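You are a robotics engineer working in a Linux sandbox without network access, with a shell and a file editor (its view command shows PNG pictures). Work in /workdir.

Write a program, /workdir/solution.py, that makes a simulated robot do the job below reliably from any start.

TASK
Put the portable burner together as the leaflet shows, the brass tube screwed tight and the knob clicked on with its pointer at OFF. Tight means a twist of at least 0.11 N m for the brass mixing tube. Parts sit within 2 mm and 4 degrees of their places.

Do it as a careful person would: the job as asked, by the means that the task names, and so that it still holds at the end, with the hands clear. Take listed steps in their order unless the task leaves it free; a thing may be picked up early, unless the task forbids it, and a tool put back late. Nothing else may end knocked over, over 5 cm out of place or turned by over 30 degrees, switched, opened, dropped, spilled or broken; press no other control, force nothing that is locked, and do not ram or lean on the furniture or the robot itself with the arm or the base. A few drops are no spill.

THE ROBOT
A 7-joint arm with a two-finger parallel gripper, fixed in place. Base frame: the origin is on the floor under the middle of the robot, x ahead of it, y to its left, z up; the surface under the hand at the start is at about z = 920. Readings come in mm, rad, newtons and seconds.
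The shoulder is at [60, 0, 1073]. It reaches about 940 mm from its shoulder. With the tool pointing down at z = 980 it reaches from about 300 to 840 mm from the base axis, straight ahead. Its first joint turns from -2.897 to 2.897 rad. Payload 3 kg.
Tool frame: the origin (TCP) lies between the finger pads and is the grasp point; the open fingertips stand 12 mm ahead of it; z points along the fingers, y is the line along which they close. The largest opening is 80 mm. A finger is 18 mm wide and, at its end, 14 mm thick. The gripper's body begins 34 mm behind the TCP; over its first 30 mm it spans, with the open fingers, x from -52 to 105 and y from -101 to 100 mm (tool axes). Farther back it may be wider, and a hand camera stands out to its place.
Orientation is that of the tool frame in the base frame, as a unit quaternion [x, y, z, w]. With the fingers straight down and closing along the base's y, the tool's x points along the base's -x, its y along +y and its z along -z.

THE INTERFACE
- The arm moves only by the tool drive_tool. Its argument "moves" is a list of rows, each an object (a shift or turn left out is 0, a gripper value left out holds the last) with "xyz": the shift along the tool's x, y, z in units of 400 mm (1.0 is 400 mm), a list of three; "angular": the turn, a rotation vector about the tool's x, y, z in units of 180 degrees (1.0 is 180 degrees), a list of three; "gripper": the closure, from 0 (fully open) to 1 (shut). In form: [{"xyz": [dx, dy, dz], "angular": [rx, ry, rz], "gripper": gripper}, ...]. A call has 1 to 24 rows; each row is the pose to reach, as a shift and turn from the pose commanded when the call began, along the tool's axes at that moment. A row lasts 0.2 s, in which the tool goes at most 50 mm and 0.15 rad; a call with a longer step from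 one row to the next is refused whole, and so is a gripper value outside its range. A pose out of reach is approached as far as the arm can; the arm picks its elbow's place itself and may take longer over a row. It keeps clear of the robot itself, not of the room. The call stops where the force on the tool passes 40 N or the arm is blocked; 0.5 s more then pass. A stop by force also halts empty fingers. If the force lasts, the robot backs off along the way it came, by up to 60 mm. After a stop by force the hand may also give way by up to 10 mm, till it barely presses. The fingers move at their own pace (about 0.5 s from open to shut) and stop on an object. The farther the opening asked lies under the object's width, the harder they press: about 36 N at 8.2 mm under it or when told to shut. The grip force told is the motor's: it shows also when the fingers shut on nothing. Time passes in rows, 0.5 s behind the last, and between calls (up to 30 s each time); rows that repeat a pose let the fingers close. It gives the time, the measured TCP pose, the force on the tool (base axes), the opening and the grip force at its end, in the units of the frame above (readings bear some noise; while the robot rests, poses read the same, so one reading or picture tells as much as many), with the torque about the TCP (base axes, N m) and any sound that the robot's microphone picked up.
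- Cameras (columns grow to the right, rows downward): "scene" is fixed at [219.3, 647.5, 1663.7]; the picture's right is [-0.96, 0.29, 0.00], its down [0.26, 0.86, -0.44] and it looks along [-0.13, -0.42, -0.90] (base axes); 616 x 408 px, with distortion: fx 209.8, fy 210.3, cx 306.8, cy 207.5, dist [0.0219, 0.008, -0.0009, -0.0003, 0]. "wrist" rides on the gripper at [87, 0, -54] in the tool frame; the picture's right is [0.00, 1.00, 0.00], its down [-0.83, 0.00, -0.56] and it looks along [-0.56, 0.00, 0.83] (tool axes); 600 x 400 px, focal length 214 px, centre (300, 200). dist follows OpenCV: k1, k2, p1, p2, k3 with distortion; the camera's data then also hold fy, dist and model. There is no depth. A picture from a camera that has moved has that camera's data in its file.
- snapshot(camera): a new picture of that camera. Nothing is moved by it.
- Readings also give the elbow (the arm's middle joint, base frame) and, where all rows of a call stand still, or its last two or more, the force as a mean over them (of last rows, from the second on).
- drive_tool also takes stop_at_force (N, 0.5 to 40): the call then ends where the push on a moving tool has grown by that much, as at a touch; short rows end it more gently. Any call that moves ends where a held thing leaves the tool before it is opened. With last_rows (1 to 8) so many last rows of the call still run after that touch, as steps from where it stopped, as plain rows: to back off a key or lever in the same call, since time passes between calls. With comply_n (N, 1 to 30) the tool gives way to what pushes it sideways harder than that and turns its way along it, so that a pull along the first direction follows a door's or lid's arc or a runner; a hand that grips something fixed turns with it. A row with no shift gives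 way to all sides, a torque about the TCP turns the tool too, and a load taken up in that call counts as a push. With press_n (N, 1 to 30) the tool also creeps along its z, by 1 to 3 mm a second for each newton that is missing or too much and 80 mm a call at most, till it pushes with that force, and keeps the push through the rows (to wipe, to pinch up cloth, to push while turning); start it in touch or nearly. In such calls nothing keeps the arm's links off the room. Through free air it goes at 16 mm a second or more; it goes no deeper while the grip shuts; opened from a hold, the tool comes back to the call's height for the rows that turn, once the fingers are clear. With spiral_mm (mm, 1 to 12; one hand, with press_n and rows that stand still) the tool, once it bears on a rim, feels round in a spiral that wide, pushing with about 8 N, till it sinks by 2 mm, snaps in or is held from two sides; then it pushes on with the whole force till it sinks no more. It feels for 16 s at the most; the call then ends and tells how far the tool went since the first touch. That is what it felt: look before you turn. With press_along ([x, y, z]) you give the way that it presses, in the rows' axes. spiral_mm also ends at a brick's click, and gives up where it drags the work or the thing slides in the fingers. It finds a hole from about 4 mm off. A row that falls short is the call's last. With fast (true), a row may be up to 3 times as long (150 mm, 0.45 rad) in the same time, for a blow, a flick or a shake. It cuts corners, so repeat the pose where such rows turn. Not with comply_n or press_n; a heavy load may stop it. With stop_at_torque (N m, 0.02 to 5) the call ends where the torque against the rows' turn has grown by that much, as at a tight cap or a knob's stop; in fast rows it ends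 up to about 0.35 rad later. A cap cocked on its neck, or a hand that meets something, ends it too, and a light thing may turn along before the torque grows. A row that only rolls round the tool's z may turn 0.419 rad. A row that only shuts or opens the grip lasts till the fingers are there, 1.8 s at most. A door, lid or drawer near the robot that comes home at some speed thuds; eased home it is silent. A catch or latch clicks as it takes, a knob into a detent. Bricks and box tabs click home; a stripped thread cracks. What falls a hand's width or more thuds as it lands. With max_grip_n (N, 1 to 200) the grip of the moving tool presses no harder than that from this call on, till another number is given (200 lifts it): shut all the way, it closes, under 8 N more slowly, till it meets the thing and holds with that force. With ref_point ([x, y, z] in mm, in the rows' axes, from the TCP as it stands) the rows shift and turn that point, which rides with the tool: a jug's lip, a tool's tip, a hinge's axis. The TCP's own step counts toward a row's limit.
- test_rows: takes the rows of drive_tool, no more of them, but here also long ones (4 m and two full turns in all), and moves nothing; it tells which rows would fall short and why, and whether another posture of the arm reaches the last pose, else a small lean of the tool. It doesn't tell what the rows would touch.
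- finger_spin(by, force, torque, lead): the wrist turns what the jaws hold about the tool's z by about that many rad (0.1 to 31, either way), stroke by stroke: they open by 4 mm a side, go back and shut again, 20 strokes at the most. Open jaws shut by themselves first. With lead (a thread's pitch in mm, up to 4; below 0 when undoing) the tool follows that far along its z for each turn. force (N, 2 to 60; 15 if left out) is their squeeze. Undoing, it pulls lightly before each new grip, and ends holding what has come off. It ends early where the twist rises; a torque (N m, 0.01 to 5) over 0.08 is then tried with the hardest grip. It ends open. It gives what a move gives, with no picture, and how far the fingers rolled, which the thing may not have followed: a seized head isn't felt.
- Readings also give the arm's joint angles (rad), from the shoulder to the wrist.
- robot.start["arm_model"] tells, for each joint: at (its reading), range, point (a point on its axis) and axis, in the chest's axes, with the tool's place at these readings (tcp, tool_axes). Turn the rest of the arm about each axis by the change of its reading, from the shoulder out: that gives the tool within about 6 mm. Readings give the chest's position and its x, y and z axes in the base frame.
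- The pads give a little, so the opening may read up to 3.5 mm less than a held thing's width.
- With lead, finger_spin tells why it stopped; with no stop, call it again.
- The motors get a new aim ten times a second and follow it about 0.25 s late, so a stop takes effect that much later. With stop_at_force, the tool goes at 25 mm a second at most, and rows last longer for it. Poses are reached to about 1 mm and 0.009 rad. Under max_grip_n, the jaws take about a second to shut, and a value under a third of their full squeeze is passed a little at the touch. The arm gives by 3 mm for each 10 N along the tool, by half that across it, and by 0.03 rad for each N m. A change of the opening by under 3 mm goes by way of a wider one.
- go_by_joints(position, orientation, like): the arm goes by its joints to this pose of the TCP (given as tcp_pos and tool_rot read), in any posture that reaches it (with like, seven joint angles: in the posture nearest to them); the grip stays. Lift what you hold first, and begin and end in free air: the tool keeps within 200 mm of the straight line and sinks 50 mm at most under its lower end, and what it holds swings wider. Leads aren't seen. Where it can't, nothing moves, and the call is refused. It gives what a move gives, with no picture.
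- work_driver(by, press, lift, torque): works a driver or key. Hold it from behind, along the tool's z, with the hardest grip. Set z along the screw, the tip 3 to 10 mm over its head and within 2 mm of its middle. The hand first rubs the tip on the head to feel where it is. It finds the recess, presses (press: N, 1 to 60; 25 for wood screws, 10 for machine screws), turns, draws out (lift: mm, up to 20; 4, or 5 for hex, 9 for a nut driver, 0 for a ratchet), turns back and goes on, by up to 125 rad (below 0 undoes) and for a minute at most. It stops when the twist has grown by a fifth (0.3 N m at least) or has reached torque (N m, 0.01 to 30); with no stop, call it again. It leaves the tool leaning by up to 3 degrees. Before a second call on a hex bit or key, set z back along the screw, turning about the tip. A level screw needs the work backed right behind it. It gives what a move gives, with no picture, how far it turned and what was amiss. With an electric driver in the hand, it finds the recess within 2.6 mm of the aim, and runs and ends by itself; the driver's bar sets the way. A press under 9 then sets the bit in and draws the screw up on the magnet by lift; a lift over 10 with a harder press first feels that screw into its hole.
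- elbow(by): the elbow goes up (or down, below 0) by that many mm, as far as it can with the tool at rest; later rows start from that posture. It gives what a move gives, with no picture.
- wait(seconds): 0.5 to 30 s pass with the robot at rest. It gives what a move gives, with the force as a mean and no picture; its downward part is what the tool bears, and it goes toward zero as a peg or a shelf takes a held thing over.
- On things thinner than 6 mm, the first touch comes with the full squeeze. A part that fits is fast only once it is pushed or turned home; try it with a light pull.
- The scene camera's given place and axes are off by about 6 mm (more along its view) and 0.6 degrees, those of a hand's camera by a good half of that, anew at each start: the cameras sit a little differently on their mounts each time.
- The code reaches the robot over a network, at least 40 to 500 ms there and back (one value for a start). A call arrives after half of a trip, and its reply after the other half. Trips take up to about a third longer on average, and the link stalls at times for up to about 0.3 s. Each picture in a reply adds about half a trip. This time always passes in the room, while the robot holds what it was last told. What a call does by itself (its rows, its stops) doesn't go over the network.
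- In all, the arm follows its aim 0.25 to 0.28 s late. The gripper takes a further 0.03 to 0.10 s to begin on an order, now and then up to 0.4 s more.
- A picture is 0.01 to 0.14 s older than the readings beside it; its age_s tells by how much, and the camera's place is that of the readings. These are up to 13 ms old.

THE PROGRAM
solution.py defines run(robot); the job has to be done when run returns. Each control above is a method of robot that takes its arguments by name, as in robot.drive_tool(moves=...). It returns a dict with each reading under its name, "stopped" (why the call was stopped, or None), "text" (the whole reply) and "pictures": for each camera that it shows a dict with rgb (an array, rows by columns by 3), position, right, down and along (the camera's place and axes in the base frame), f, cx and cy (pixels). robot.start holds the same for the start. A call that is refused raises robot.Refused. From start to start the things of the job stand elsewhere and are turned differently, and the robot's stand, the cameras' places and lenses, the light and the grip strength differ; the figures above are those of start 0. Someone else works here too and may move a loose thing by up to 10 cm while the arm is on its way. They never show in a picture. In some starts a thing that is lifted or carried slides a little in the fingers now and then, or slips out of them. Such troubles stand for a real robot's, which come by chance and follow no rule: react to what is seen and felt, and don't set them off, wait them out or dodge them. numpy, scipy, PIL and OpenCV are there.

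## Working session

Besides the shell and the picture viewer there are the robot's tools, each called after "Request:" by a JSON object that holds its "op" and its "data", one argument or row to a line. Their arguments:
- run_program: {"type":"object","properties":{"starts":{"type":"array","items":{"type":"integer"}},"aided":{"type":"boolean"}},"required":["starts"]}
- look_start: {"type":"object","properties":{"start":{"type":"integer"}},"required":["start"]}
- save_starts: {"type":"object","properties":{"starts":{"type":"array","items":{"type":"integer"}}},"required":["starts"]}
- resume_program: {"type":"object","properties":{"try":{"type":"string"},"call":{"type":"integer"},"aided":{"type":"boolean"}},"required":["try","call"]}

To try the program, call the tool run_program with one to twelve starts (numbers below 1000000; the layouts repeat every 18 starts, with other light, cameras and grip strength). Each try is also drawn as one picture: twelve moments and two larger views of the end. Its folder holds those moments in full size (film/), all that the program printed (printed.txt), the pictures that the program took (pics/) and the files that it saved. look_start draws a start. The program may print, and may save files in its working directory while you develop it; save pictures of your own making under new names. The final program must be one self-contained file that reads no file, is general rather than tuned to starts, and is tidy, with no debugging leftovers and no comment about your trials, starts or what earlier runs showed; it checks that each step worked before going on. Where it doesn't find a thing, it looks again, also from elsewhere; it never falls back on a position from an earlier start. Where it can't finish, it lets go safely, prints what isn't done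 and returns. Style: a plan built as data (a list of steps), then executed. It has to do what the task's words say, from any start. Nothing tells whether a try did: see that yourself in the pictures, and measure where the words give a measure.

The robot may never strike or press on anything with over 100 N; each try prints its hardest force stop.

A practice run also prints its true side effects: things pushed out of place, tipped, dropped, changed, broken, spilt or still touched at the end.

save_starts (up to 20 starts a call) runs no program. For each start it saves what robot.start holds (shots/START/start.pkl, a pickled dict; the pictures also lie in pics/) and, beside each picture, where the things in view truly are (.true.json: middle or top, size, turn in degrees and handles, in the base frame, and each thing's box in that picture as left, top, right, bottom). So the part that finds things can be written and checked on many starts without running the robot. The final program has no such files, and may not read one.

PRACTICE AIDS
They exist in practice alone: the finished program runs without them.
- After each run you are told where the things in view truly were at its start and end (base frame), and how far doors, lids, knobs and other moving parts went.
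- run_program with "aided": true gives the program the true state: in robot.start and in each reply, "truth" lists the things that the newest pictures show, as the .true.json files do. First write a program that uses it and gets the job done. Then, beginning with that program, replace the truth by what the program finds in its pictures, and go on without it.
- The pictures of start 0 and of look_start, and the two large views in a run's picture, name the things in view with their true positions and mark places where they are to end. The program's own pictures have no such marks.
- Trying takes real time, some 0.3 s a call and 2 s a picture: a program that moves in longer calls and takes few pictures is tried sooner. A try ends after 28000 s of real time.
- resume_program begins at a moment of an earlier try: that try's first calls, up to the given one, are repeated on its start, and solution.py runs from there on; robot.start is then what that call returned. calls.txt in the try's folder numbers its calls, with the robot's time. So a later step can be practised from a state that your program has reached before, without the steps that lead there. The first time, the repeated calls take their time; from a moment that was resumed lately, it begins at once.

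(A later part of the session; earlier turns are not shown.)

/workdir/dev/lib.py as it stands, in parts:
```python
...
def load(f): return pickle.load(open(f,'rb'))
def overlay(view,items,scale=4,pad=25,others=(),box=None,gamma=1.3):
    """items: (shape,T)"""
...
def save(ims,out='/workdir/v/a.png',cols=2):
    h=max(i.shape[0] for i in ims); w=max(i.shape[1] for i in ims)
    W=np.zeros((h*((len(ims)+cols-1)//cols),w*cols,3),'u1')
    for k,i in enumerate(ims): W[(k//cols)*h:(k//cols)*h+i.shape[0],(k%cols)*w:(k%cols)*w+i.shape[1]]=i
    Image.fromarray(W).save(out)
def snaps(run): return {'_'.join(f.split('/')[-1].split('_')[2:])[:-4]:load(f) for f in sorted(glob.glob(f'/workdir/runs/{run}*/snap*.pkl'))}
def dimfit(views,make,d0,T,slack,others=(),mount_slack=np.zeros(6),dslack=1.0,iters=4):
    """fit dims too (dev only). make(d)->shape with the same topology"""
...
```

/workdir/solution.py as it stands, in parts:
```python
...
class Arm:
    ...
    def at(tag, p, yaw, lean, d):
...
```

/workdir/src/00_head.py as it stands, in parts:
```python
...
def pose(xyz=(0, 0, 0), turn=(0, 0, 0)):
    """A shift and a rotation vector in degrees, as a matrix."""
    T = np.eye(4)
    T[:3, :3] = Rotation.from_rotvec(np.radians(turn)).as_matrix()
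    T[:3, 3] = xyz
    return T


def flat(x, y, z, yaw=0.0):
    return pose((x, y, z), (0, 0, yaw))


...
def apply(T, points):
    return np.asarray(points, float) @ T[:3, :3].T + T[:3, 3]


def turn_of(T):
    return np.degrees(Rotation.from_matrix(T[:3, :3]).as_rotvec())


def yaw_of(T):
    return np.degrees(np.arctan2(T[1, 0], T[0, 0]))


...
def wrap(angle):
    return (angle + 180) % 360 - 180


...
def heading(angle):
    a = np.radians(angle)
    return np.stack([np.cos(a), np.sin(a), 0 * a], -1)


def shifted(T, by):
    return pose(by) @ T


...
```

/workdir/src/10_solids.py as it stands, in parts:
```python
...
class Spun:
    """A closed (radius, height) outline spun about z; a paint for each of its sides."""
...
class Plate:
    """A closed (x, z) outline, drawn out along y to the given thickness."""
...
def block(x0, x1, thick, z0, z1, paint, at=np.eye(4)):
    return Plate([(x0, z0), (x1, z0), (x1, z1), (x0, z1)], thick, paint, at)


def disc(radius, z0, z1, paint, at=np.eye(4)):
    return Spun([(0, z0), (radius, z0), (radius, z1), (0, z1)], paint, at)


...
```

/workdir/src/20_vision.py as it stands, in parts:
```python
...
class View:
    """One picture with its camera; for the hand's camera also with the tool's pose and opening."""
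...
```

View /workdir/v/a.png

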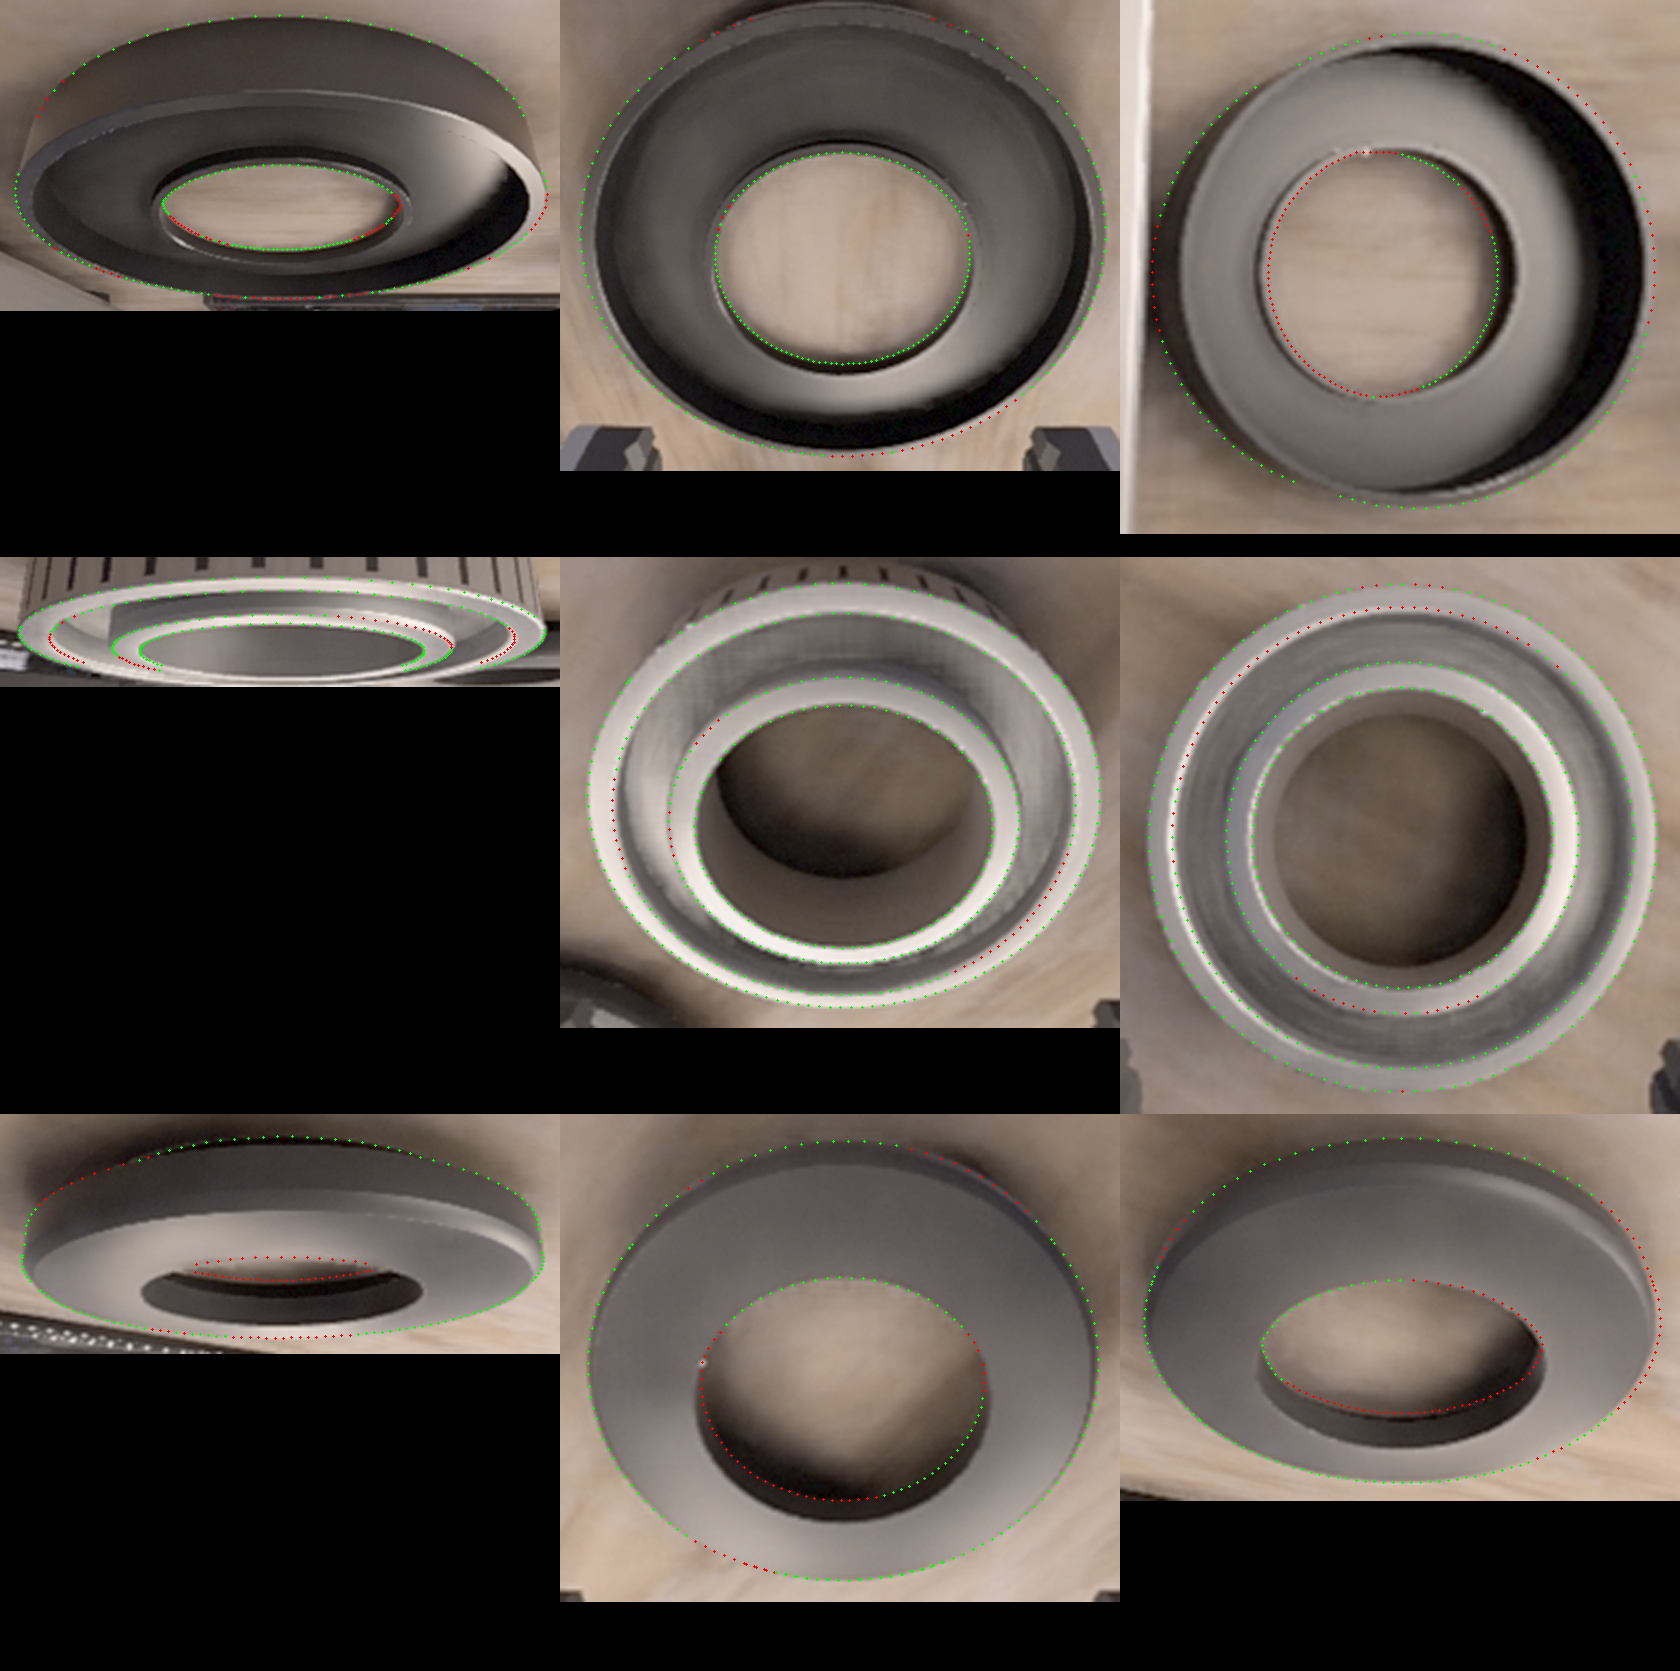

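```bash
cd /workdir; cat > /tmp/m5.py <<'EOF'
exec(open('/workdir/dev/lib.py').read())
S=snaps('006');S4=snaps('004')
M,TC=pickle.load(open('/tmp/M1.pkl','rb'))
V=lambda s,*ks:[View(s[k]['pic'],M,80) for k in ks]
views=V(S,'rest','rest2','rest3','scap','c11','c3')
def wok(d): return [Plate([(-d[0],0),(13,0),(13,d[1]),(d[2],d[1]),(-d[3],d[4]),(-d[3],d[5]),(-d[6]-3,d[5]),(-d[6],d[5]-3),(-d[0],13)],d[7],IRON)]
d0=[13,84,3,57,65,58,8,8]
R=flat(538,-229,920,-90)
def rest(d): return [block(-d[0],d[0],d[1],0,d[2],WOOD)]+[block(sx*76.5-19,sx*76.5+19,22,12,25,WOOD,flat(0,sy*27,0)) for sx in(-1,1) for sy in (-1,1)]
W=[R@flat(sx*76.5,sy*27,12,90-90*sx) for sx in(-1,1) for sy in (-1,1)]
case=([block(-116,116,254,-58,0,STEEL,flat(0,-20,0))],TC)
oth=[(wok(d0),w) for w in W]
for k,w in enumerate(W):
    d,T,_=dimfit(views,wok,d0,w,[2,2,0,1,1,1],[(rest([98,90,12]),R),case]+oth[:k]+oth[k+1:],iters=4,dslack=2); print(apply(inv(R),T[:3,3]))
d,R,_=dimfit(views,rest,[98,90,12],R,[2,2,0,0,0,1],[case]+oth,dslack=3)
save([overlay(v,[(rest(d),R)]+oth,800,others=[case]) for v in views[:4]])
EOF
time python3 /tmp/m5.py
```

```text
dims [12.5  83.93  2.63 56.96 64.53 58.4   7.38  7.51] pos [ 511.3  -151.41  932.  ] yaw 89.61 tilt 0.26 mount [0. 0. 0.] [0. 0. 0.] med 0.131 388
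[-77.59 -26.7   12.  ]
dims [12.57 83.85  2.59 57.13 64.17 58.44  7.52  7.47] pos [ 565.15 -151.08  932.  ] yaw 90.04 tilt 0.36 mount [0. 0. 0.] [0. 0. 0.] med 0.098 443
[-77.92  27.15  12.  ]
dims [12.71 83.7   2.17 57.11 64.26 58.2   7.67  7.61] pos [ 511.43 -307.13  932.  ] yaw -89.85 tilt 0.29 mount [0. 0. 0.] [0. 0. 0.] med 0.107 345
[ 78.13 -26.57  12.  ]
dims [12.76 83.38  1.92 57.   64.53 58.38  7.57  7.56] pos [ 565.36 -307.6   932.  ] yaw -89.94 tilt 0.80 mount [0. 0. 0.] [0. 0. 0.] med 0.124 289
[78.6  27.36 12.  ]
dims [99.74 88.8  11.65] pos [ 538.62 -228.87  920.  ] yaw -89.98 tilt 0.00 mount [0. 0. 0.] [0. 0. 0.] med 0.193 391
real	0m9.868s
user	0m9.456s
sys	0m0.249s
```

View /workdir/v/a.png

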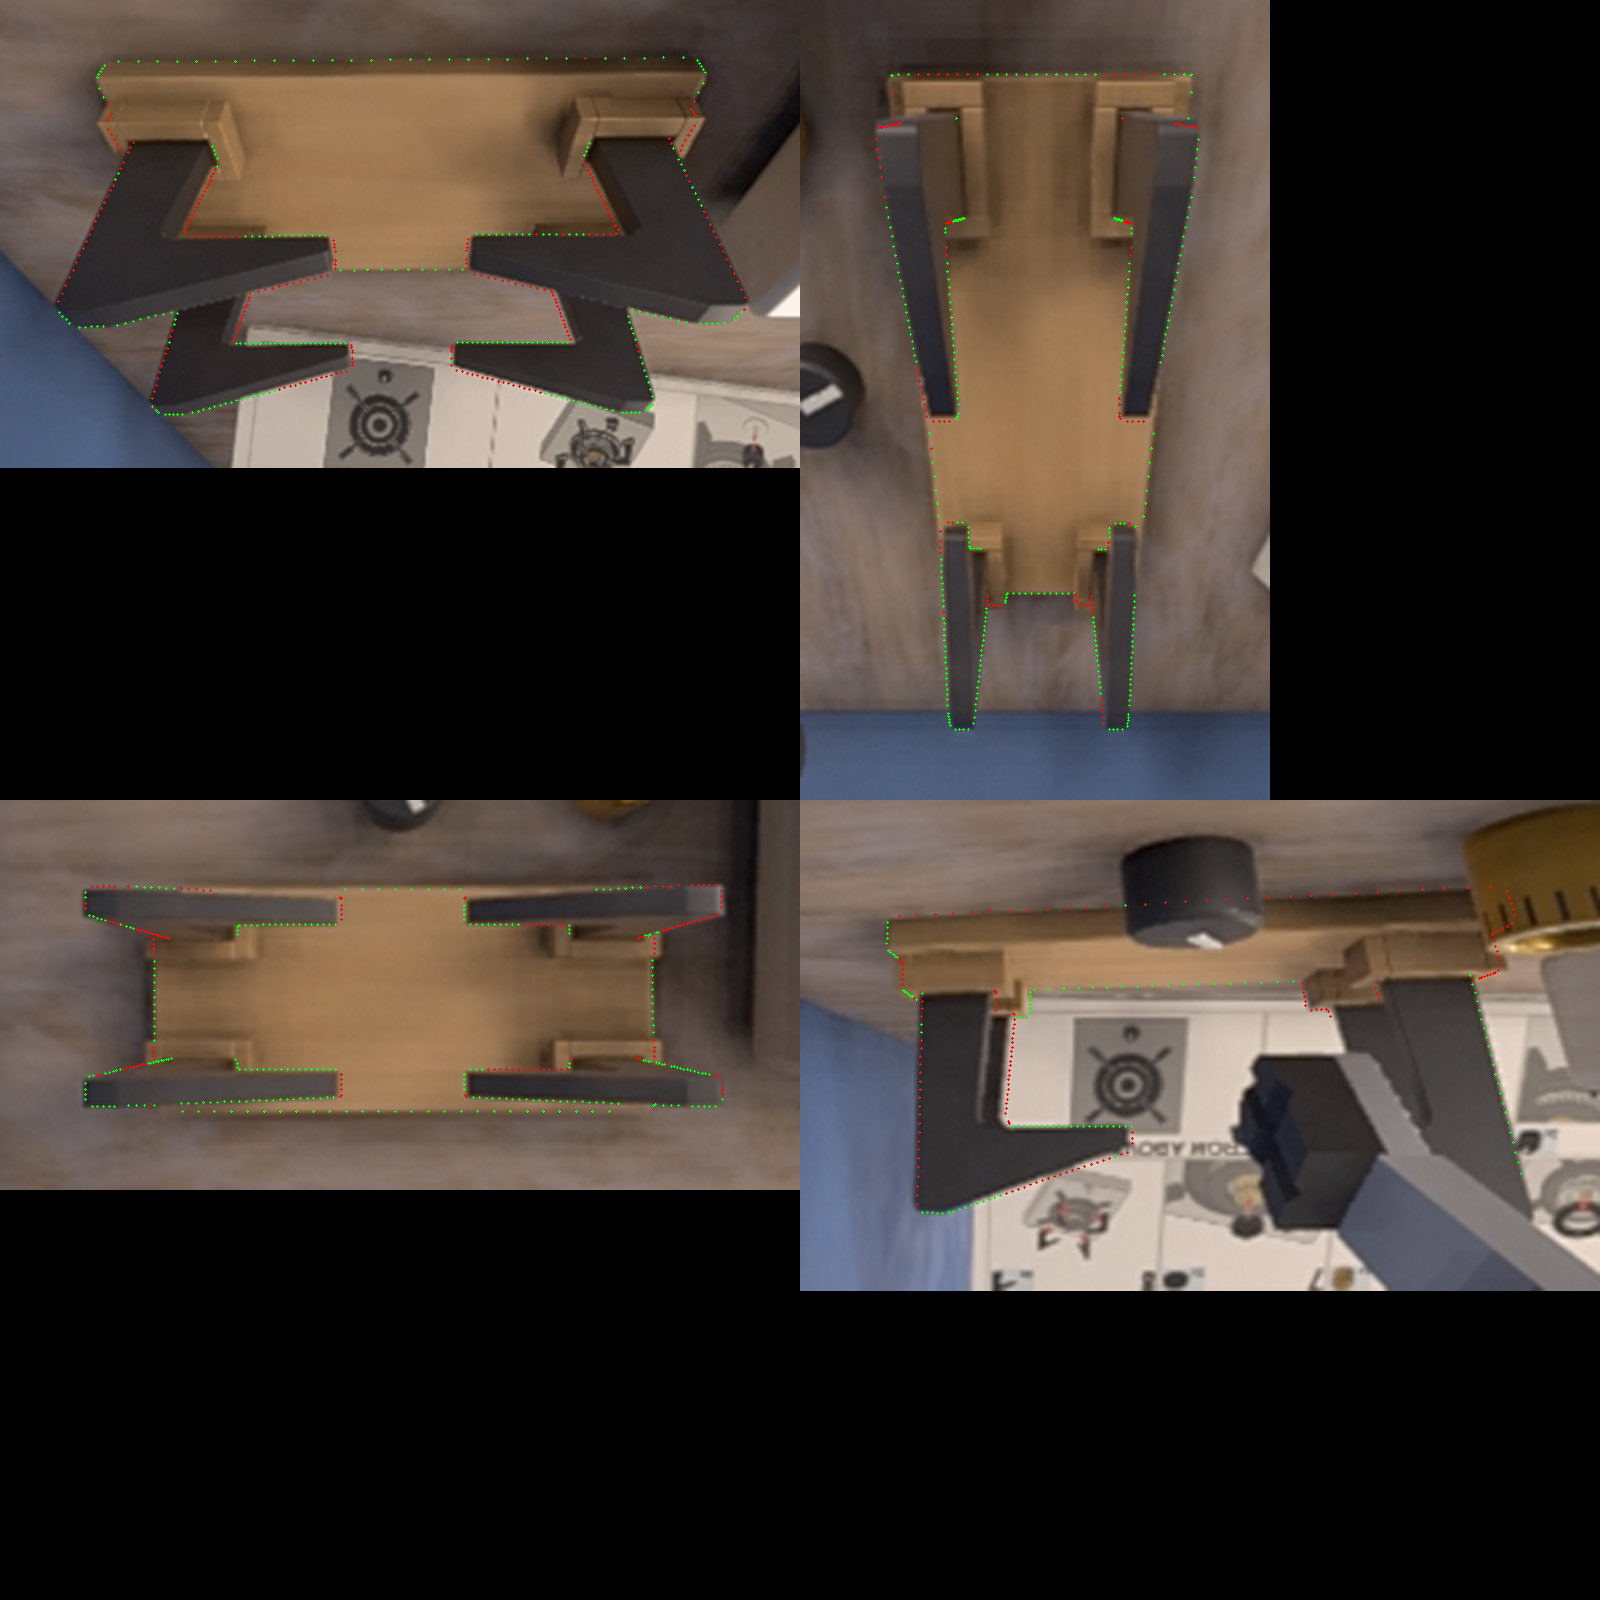

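```bash
cd /workdir; cat > src/15_models.py <<'EOF'
# ---------------------------------------------------------------- the hand and the parts

CAMERA_ON_TOOL = pose((86.45, 0, -53.8), (0, -34.2, 0)) @ pose(turn=(0, 0, 90))
POINT_DOWN = pose(turn=(0, 180, 0))
SHOULDER = np.array([60.0, 0, 1073])
TABLE_Z = 920.0
CASE_HEIGHT = 58.0
SLOT_ANGLES = (45, 135, 225, 315)
LYING = pose(turn=(-90, 0, 0))


def gripper_shape(gap):
    """What the hand hides in its own camera's pictures, with a little to spare."""
    finger = [(-1, 13), (15.5, 13), (17, -6), (28, -22), (28, -36), (12, -36), (10, -20), (-1, -7)]
    finger = np.add(finger, (gap / 2, 0))
    return [Plate(finger, 22, HIDDEN, flat(0, 0, 0, side)) for side in (90, -90)] + [
        block(-30, 24, 220, -100, -31, HIDDEN)]


# The case's frame: the foot of the jet, with y pointing from the valve stem to the jet.
CASE = [block(84.8, 119.3, 16.6, 0, 12.8, IRON, flat(0, 0, 0, a)) for a in SLOT_ANGLES] + [
    Plate([(0, -96.1), (4.5, -87.4), (-4.5, -87.4)], 0.2, RED, flat(0, 0, 0.4) @ LYING),
    Plate(8.6 * heading(np.arange(30, 390, 60))[:, :2], 3.6, BRASS, flat(0, 0, 1.8) @ LYING),
    disc(3.4, 0, 13, BRASS),
    Spun([(31, 0), (39, 0), (39, 12), (31, 12)], STEEL),
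    block(-117, 117, 255, -CASE_HEIGHT, 0, STEEL, flat(0, -20, 0))]

REST_SLOTS = [flat(78 * sx, 27 * sy, 12, 90 - 90 * sx) for sx in (-1, 1) for sy in (-1, 1)]
REST = [block(-100, 100, 89, 0, 12, WOOD)] + [block(-21, 21, 23, 0, 13, WOOD, T) for T in REST_SLOTS]

TUBE = [Spun([(4, 0), (11, 0), (11, 26.5), (9.5, 28), (4, 28)], [BRASS] * 4 + [IRON])]
DRIP_RING = [Spun([(41.8, 0), (75.8, 0), (75.8, 15.8), (72.5, 15.8), (72.5, 3), (44, 3), (44, 7.3), (41.8, 7.3)], IRON)]
LARGE_CROWN = [Spun([(28.3, 0), (30.5, 0), (30.5, 6), (48, 6), (48, 24), (43.5, 24), (43.5, 13), (33.2, 13),
                     (33.2, 24), (28.3, 24)], [SHADE] * 4 + [RIM] + [SHADE] * 3 + [RIM, SHADE])]
CAP_RING = [Spun([(28.7, 6.5), (36, 6.5), (36, 0), (41, 0), (41, 6.5), (48.9, 6.5), (48.9, 12.3), (47, 14),
                  (28.7, 14)], IRON)]
SMALL_CROWN = [disc(17, 0, 28, BRASS)]
SMALL_CAP = [Spun([(0, 0), (11, 0), (11, 7), (18.9, 7), (18.9, 13.4), (17.4, 15), (0, 15)], IRON)]
WOK_FINGER = [Plate([(-12.8, 0), (12.8, 0), (12.8, 82.5), (11.3, 83.8), (2.4, 83.8), (-57, 64.4), (-57, 58.3),
                     (-10.5, 58.3), (-7.6, 55.3), (-12.8, 13)], 7.7, IRON)]
KNOB = [Spun([(0, 0), (17.8, 0), (17.8, 20.2), (16.3, 21.7), (0, 21.7)], IRON), block(0.2, 16.1, 4.8, 21.6, 22, WHITE)]


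EOF
cat > src/30_arm.py <<'EOF'
# ---------------------------------------------------------------- moving the arm

def tool_down(xyz, yaw):
    return flat(*xyz, yaw) @ POINT_DOWN


def tool_yaw(T):
    """The way the hand faces, seen from above: from its camera towards its fingers."""
    return yaw_of(T @ POINT_DOWN)


def bearing(T):
    return np.degrees(np.arctan2(T[1, 3] - SHOULDER[1], T[0, 3] - SHOULDER[0]))


def wrist_turn(T):
    """The hand's yaw against the line from the shoulder; the last joint allows -119 to 209."""
    return wrap(tool_yaw(T) - bearing(T) - 45) + 45


class Arm:
    """The robot, driven by poses in the base frame."""

    def __init__(self, robot):
        self.robot = robot
        self.mount = np.eye(4)
        self.note(robot.start)
        self.aim = self.at

    def note(self, reply):
        self.reply = reply
        self.at = pose(reply["tcp_pos"])
        self.at[:3, :3] = Rotation.from_quat(reply["tool_rot"]).as_matrix()
        self.gap = reply["finger_gap"]
        self.force = np.array(reply["wrist_force"])
        return reply

    def drive(self, poses, gap=None, **options):
        """Runs through the poses in one call; tells whether it was stopped."""
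        rows = []
        for T in poses:
            step = inv(self.aim) @ T
            rows.append({"xyz": (step[:3, 3] / 400).tolist(), "angular": (turn_of(step) / 180).tolist()})
            if gap is not None:
                rows[-1]["gripper"] = float(np.clip(1 - gap / 80, 0, 1))
        reply = self.note(self.robot.drive_tool(moves=rows, **options))
        lost = np.linalg.norm(self.at[:3, 3] - poses[-1][:3, 3]) > 6 or "press_n" in options
        self.aim = self.at if reply["stopped"] or lost else poses[-1]
        return bool(reply["stopped"])

    def line(self, goal, pace):
        """Poses along a straight line, gentle at both ends, turning the way the wrist allows."""
        start = self.aim
        spin = wrist_turn(goal) - wrist_turn(start) + wrap(bearing(goal) - bearing(start))
        lean = turn_of(flat(0, 0, 0, -spin) @ goal @ inv(start))
        way = goal[:3, 3] - start[:3, 3]
        need = max(np.linalg.norm(way) / pace, (abs(spin) + np.linalg.norm(lean)) / 8.3)
        count = 1
        while (steps := np.minimum(np.minimum(np.arange(count), np.arange(count)[::-1]) + 1, 3) / 3).sum() < need:
            count += 1
        poses = []
        for share in np.cumsum(steps) / steps.sum():
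            T = flat(0, 0, 0, share * spin) @ pose(turn=share * lean) @ start
            T[:3, 3] = start[:3, 3] + share * way
            poses.append(T)
        return poses

    def move(self, goal, pace=42, gap=None, **options):
        """Goes straight to the goal at up to pace mm a row; tells whether it was stopped."""
        poses = self.line(goal, pace) + [goal]
        while poses:
            if self.drive(poses[:24], gap, **options):
                return True
            poses = self.line(goal, pace) + [goal] if len(poses) > 24 else []
        return False

    def open_to(self, gap, **options):
        self.drive([self.aim], gap, **options)

    def look(self):
        return View(self.robot.snapshot(camera="wrist")["pictures"]["wrist"], self.mount, self.gap)


EOF
cat > dev/dbg.py <<'EOF'
import pickle as _pk
np.set_printoptions(suppress=True, linewidth=200, precision=2)
_n = [0]
def _keep(tag, pic, arm):
    _n[0] += 1
    _pk.dump({'pic': pic, 'mount': arm.mount, 'gap': arm.gap, 'at': arm.at}, open(f'snap_{_n[0]:03d}_{tag}.pkl', 'wb'))
def snap(arm, tag, cam='wrist'):
    rep = arm.robot.snapshot(camera=cam); pic = rep['pictures'][cam]; _keep(tag, pic, arm); arm.truth = rep.get('truth')
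    return View(pic, arm.mount, arm.gap) if cam == 'wrist' else View(pic)
_SKIP = ('clock', 'tcp_pos', 'tool_rot', 'wrist_force', 'moment', 'finger_gap', 'grip_force', 'joint', 'elbow', 'chest')
def show(arm, tag):
    r = arm.reply
    print(f"{tag:10s} t={r['clock']} p={arm.at[:3,3]} e={arm.at[:3,3]-arm.aim[:3,3]} F={r['wrist_force']} M={r['moment']} gap={r['finger_gap']} g={r['grip_force']} q3={r['joint angles'][2]}", ' | '.join(l for l in r['text'].split('\n') if not l.startswith(_SKIP)))
def desc(T): return f"{T[:3,3]} yaw={yaw_of(T):.1f} zax={T[:2,2]*57.3}"
M1 = pose((0.1, 2.16, -0.76), (0.1, -0.21, 0))
TC1 = flat(457.56, 33.4, 978.5, -91.63)
def truth(arm, name):
    for t in arm.truth or []:
        if t['name'] == name: print('   truth', name, t['centre'], t['yaw'], t['tilt'], t['foot_top_z'])
EOF
cat > dev/e5.py <<'EOF'
def run(robot):
    a = Arm(robot); a.mount = M1
    tube = flat(361.3, -135.3, 920)
    a.move(tool_down((361, -135, 1000), 90), gap=40); show(a, 'hover')
    v = snap(a, 'tube'); f = fit([v], TUBE, tube, [3, 3, 0, 0, 0, 0], [(CASE, TC1)]); print(desc(f.pose), f.share, f.count)
    G = tool_down(f.pose[:3, 3] + (0, 0, 24), 90)
    a.move(G, stop_at_force=8); show(a, 'down')
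    a.open_to(0); show(a, 'shut')
    H = inv(a.at) @ f.pose
    a.move(shifted(G, (0, 0, 110)), 25); show(a, 'up')
    v = snap(a, 'held'); f = fit([v], TUBE, v.tool @ H, [2, 2, 2, 3, 3, 0], [(CASE, TC1)]); print(desc(inv(v.tool) @ f.pose @ POINT_DOWN), f.share, f.count)
    H = inv(v.tool) @ f.pose
    a.move(tool_down(TC1[:3, 3] + (0, 0, 24 + 35), 90), 30); show(a, 'over')
    v = snap(a, 'over'); f = fit([v], TUBE, v.tool @ H, [2, 2, 2, 3, 3, 0], [(CASE, TC1)]); print(desc(inv(v.tool) @ f.pose @ POINT_DOWN), f.share, f.count)
    c = fit([v], CASE, TC1, [2, 2, 0, 0, 0, 1], [(TUBE, f.pose)]); print(desc(c.pose), c.share, c.count)
    a.move(tool_down(TC1[:3, 3] + (0, 0, 24 + 17), 90), 10); show(a, 'near')
    a.move(tool_down(TC1[:3, 3] + (0, 0, 24 + 0), 90), 2, stop_at_force=4); show(a, 'touch')
    v = snap(a, 'touch'); truth(a, 'brass mixing tube')
    a.drive([a.aim] * 3, press_n=5, spiral_mm=2); show(a, 'spiral')
    v = snap(a, 'spiral'); truth(a, 'brass mixing tube')
    for k in range(3):
        a.note(robot.finger_spin(by=20, force=20, torque=0.16, lead=1.0)); a.aim = a.at; show(a, 'spin')
        v = snap(a, 'spin'); truth(a, 'brass mixing tube')
EOF
cat src/*.py dev/dbg.py dev/e5.py > solution.py
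```

```text
(no output)
```

Request:
{"op": "run_program", "data": {
  "starts": [1],
  "aided": true
}}

```text
start 1: the program ran to its end; ended at 116 s after 19 calls; force stops 0; side effects: none; picture: runs/007_start1/film.png
truly, at the start (base frame, mm): portable burner case middle [438.0, 34.0, 957.0], turned -92.0 degrees; drip ring middle [419.0, 264.0, 928.0], turned -80.0 degrees; large burner crown middle [428.0, 441.0, 932.0], turned 70.0 degrees; cap ring middle [431.0, 574.0, 927.0], turned 6.0 degrees; small burner crown middle [446.0, -144.0, 934.0], turned 121.0 degrees; small burner cap middle [351.0, -272.0, 927.0], turned -118.0 degrees; wok support finger middle [511.0, -173.0, 974.0], turned 90.0 degrees; wok support finger middle [565.0, -173.0, 974.0], turned 90.0 degrees; wok support finger middle [511.0, -284.0, 974.0], turned -90.0 degrees; wok support finger middle [565.0, -284.0, 974.0], turned -90.0 degrees; brass mixing tube middle [361.0, -135.0, 934.0], turned 93.0 degrees; gas knob middle [451.0, -230.0, 931.0], turned -62.0 degrees; finger rest middle [538.0, -229.0, 932.0], turned -90.0 degrees; portable burner leaflet middle [779.0, -136.0, 1053.0], turned -103.0 degrees
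truly, at the end (base frame, mm): portable burner case middle [438.0, 34.0, 957.0], turned -92.0 degrees; drip ring middle [419.0, 264.0, 928.0], turned -80.0 degrees; large burner crown middle [428.0, 441.0, 932.0], turned 70.0 degrees; cap ring middle [431.0, 574.0, 927.0], turned 6.0 degrees; small burner crown middle [446.0, -144.0, 934.0], turned 121.0 degrees; small burner cap middle [351.0, -272.0, 927.0], turned -118.0 degrees; wok support finger middle [565.0, -173.0, 974.0], turned 90.0 degrees; wok support finger middle [511.0, -284.0, 974.0], turned -90.0 degrees; brass mixing tube middle [457.0, 33.0, 996.0], turned 93.0 degrees; gas knob middle [451.0, -230.0, 931.0], turned -62.0 degrees; finger rest middle [538.0, -229.0, 932.0], turned -90.0 degrees; portable burner leaflet middle [779.0, -136.0, 1053.0], turned -103.0 degrees
1 g=0.1 q3=-0.328 
shut       t=8.3 p=[ 361.5 -135.   944. ] e=[-0.01  0.06  0.  ] F=[-0.2, -0.4, -0.9] M=[0.03, -0.04, 0.02] gap=21.4 g=33.7 q3=-0.33 mean force: [-0.01, 0.08, -0.13]
up         t=10.7 p=[ 362.  -135.2 1053.8] e=[ 0.49 -0.14 -0.2 ] F=[-0.1, -0.7, -0.5] M=[0.0, 0.02, -0.02] gap=21.4 g=34.1 q3=-0.257 
[-1.06 -0.08 24.34] yaw=90.2 zax=[-0.94 -0.26] 0.9318181818181818 44
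over       t=13.9 p=[ 458.4   33.4 1037.8] e=[0.84 0.   0.3 ] F=[0.6, -0.7, 0.2] M=[0.0, 0.0, 0.01] gap=21.4 g=34.3 q3=-0.002 
[-0.87 -0.   24.01] yaw=90.2 zax=[-1.59 -0.06] 0.6976744186046512 43
[457.28  33.19 978.5 ] yaw=-91.6 zax=[0. 0.] 0.9883268482490273 257
near       t=16.3 p=[ 457.9   32.3 1019.8] e=[ 0.34 -1.1   0.3 ] F=[0.3, 0.1, -1.3] M=[0.0, -0.02, 0.02] gap=21.4 g=34.0 q3=-0.003 
touch      t=18.6 p=[ 457.5   33.9 1010.3] e=[0. 0. 0.] F=[0.2, -0.1, 0.2] M=[0.0, 0.03, -0.02] gap=21.4 g=34.6 q3=-0.002 stopped in row 8: the force on the tool changed by as much as was asked; the commanded pose now lies on the row's line, as far along as the tool got
   truth brass mixing tube [457.0, 34.0, 1000.0] 94.0 0 [986.0, 1014.0]
spiral     t=23.9 p=[ 457.5   33.9 1010.3] e=[0. 0. 0.] F=[-0.2, -0.4, 0.4] M=[-0.01, -0.07, -0.03] gap=21.4 g=33.6 q3=-0.003 mean force: [-0.58, 0.59, 4.08] | the tool went since the first touch: [0.0, 0.0, 0.0] | stopped in row 3: it sank and bears again, or is held from two sides; the commanded pose is now the measured one
   truth brass mixing tube [457.0, 34.0, 1000.0] 93.0 0 [986.0, 1014.0]
spin       t=92.9 p=[ 457.9   32.8 1005.9] e=[0. 0. 0.] F=[-0.7, 0.3, -0.1] M=[0.04, -0.02, -0.01] gap=34.0 g=0.1 q3=0.49 mean force: [-0.01, 0.02, 0.07] | fingers rolled: 18.85 | strokes: 8 | stopped: the twist at the wrist rose to the torque asked for
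   truth brass mixing tube [457.0, 34.0, 996.0] 96.0 0 [982.0, 1010.0]
spin       t=104.7 p=[ 457.8   32.8 1005.9] e=[0. 0. 0.] F=[-0.5, 0.4, -0.3] M=[0.03, 0.05, 0.0] gap=32.9 g=0.0 q3=0.489 mean force: [0.28, -0.16, -0.09] | fingers rolled: 0.017 | strokes: 2 | stopped: the twist at the wrist rose to the torque asked for
   truth brass mixing tube [457.0, 34.0, 996.0] 95.0 0 [982.0, 1010.0]
spin       t=115.9 p=[ 457.9   32.7 1006. ] e=[0. 0. 0.] F=[0.3, 0.2, -0.3] M=[-0.02, 0.01, -0.02] gap=32.9 g=0.2 q3=0.487 mean force: [0.11, 0.04, 0.1] | fingers rolled: 0.017 | strokes: 2 | stopped: the twist at the wrist rose to the torque asked for
   truth brass mixing tube [457.0, 33.0, 996.0] 93.0 0 [982.0, 1010.0]
```

```bash
cd /workdir; cat $(ls -d runs/* | tail -1)/printed.txt
```

```text
hover      t=3.5 p=[ 361.2 -134.3 1000.2] e=[0.2 0.7 0.2] F=[1.0, 0.5, 0.7] M=[0.04, 0.0, -0.03] gap=40.1 g=0.1 q3=-0.293 
[ 361.51 -135.06  920.  ] yaw=0.0 zax=[0. 0.] 0.5641025641025641 78
down       t=7.2 p=[ 361.5 -135.   944.1] e=[-0.01  0.06  0.1 ] F=[-0.2, 0.6, -0.3] M=[0.03, 0.0, 0.0] gap=40.1 g=0.1 q3=-0.328 
shut       t=8.3 p=[ 361.5 -135.   944. ] e=[-0.01  0.06  0.  ] F=[-0.2, -0.4, -0.9] M=[0.03, -0.04, 0.02] gap=21.4 g=33.7 q3=-0.33 mean force: [-0.01, 0.08, -0.13]
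up         t=10.7 p=[ 362.  -135.2 1053.8] e=[ 0.49 -0.14 -0.2 ] F=[-0.1, -0.7, -0.5] M=[0.0, 0.02, -0.02] gap=21.4 g=34.1 q3=-0.257 
[-1.06 -0.08 24.34] yaw=90.2 zax=[-0.94 -0.26] 0.9318181818181818 44
over       t=13.9 p=[ 458.4   33.4 1037.8] e=[0.84 0.   0.3 ] F=[0.6, -0.7, 0.2] M=[0.0, 0.0, 0.01] gap=21.4 g=34.3 q3=-0.002 
[-0.87 -0.   24.01] yaw=90.2 zax=[-1.59 -0.06] 0.6976744186046512 43
[457.28  33.19 978.5 ] yaw=-91.6 zax=[0. 0.] 0.9883268482490273 257
near       t=16.3 p=[ 457.9   32.3 1019.8] e=[ 0.34 -1.1   0.3 ] F=[0.3, 0.1, -1.3] M=[0.0, -0.02, 0.02] gap=21.4 g=34.0 q3=-0.003 
touch      t=18.6 p=[ 457.5   33.9 1010.3] e=[0. 0. 0.] F=[0.2, -0.1, 0.2] M=[0.0, 0.03, -0.02] gap=21.4 g=34.6 q3=-0.002 stopped in row 8: the force on the tool changed by as much as was asked; the commanded pose now lies on the row's line, as far along as the tool got
   truth brass mixing tube [457.0, 34.0, 1000.0] 94.0 0 [986.0, 1014.0]
spiral     t=23.9 p=[ 457.5   33.9 1010.3] e=[0. 0. 0.] F=[-0.2, -0.4, 0.4] M=[-0.01, -0.07, -0.03] gap=21.4 g=33.6 q3=-0.003 mean force: [-0.58, 0.59, 4.08] | the tool went since the first touch: [0.0, 0.0, 0.0] | stopped in row 3: it sank and bears again, or is held from two sides; the commanded pose is now the measured one
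   truth brass mixing tube [457.0, 34.0, 1000.0] 93.0 0 [986.0, 1014.0]
spin       t=92.9 p=[ 457.9   32.8 1005.9] e=[0. 0. 0.] F=[-0.7, 0.3, -0.1] M=[0.04, -0.02, -0.01] gap=34.0 g=0.1 q3=0.49 mean force: [-0.01, 0.02, 0.07] | fingers rolled: 18.85 | strokes: 8 | stopped: the twist at the wrist rose to the torque asked for
   truth brass mixing tube [457.0, 34.0, 996.0] 96.0 0 [982.0, 1010.0]
spin       t=104.7 p=[ 457.8   32.8 1005.9] e=[0. 0. 0.] F=[-0.5, 0.4, -0.3] M=[0.03, 0.05, 0.0] gap=32.9 g=0.0 q3=0.489 mean force: [0.28, -0.16, -0.09] | fingers rolled: 0.017 | strokes: 2 | stopped: the twist at the wrist rose to the torque asked for
   truth brass mixing tube [457.0, 34.0, 996.0] 95.0 0 [982.0, 1010.0]
spin       t=115.9 p=[ 457.9   32.7 1006. ] e=[0. 0. 0.] F=[0.3, 0.2, -0.3] M=[-0.02, 0.01, -0.02] gap=32.9 g=0.2 q3=0.487 mean force: [0.11, 0.04, 0.1] | fingers rolled: 0.017 | strokes: 2 | stopped: the twist at the wrist rose to the torque asked for
   truth brass mixing tube [457.0, 33.0, 996.0] 93.0 0 [982.0, 1010.0]
```

```bash
cd /workdir; cat >> dev/lib.py <<'EOF'
def lsn(run): return sorted(glob.glob(f'/workdir/runs/{run}*/snap*.pkl'))
def vw(f):
    d=load(f); return View(d['pic'],d['mount'],d['gap']) if d['pic']['rgb'].shape[1]==600 else View(d['pic'])
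TC1 = flat(457.56, 33.4, 978.5, -91.63)
def desc(T): return f"{T[:3,3]} yaw={yaw_of(T):.1f} zax={T[:2,2]*57.3}"
EOF
cat > /tmp/m6.py <<'EOF'
exec(open('/workdir/dev/lib.py').read())
F=lsn('007'); V=[vw(f) for f in F]
ims=[overlay(V[0],[(TUBE,flat(361.5,-135.06,920))],500,pad=20,others=[(CASE,TC1)])]
for k in (1,2,3): ims.append(overlay(V[k],[(TUBE,V[k].tool@pose((0,0,24))@POINT_DOWN)],500,pad=20,others=[(CASE,TC1)]))
ims.append(overlay(V[5],[(TUBE,TC1@pose((0,0,3.6)))],500,pad=20,others=[(CASE,TC1)]))
ims.append(overlay(V[5],[(CASE,TC1)],500,pad=20,others=[(TUBE,TC1@pose((0,0,3.6)))]))
save(ims,cols=3)
EOF
python3 /tmp/m6.py
```

```text
(no output)
```

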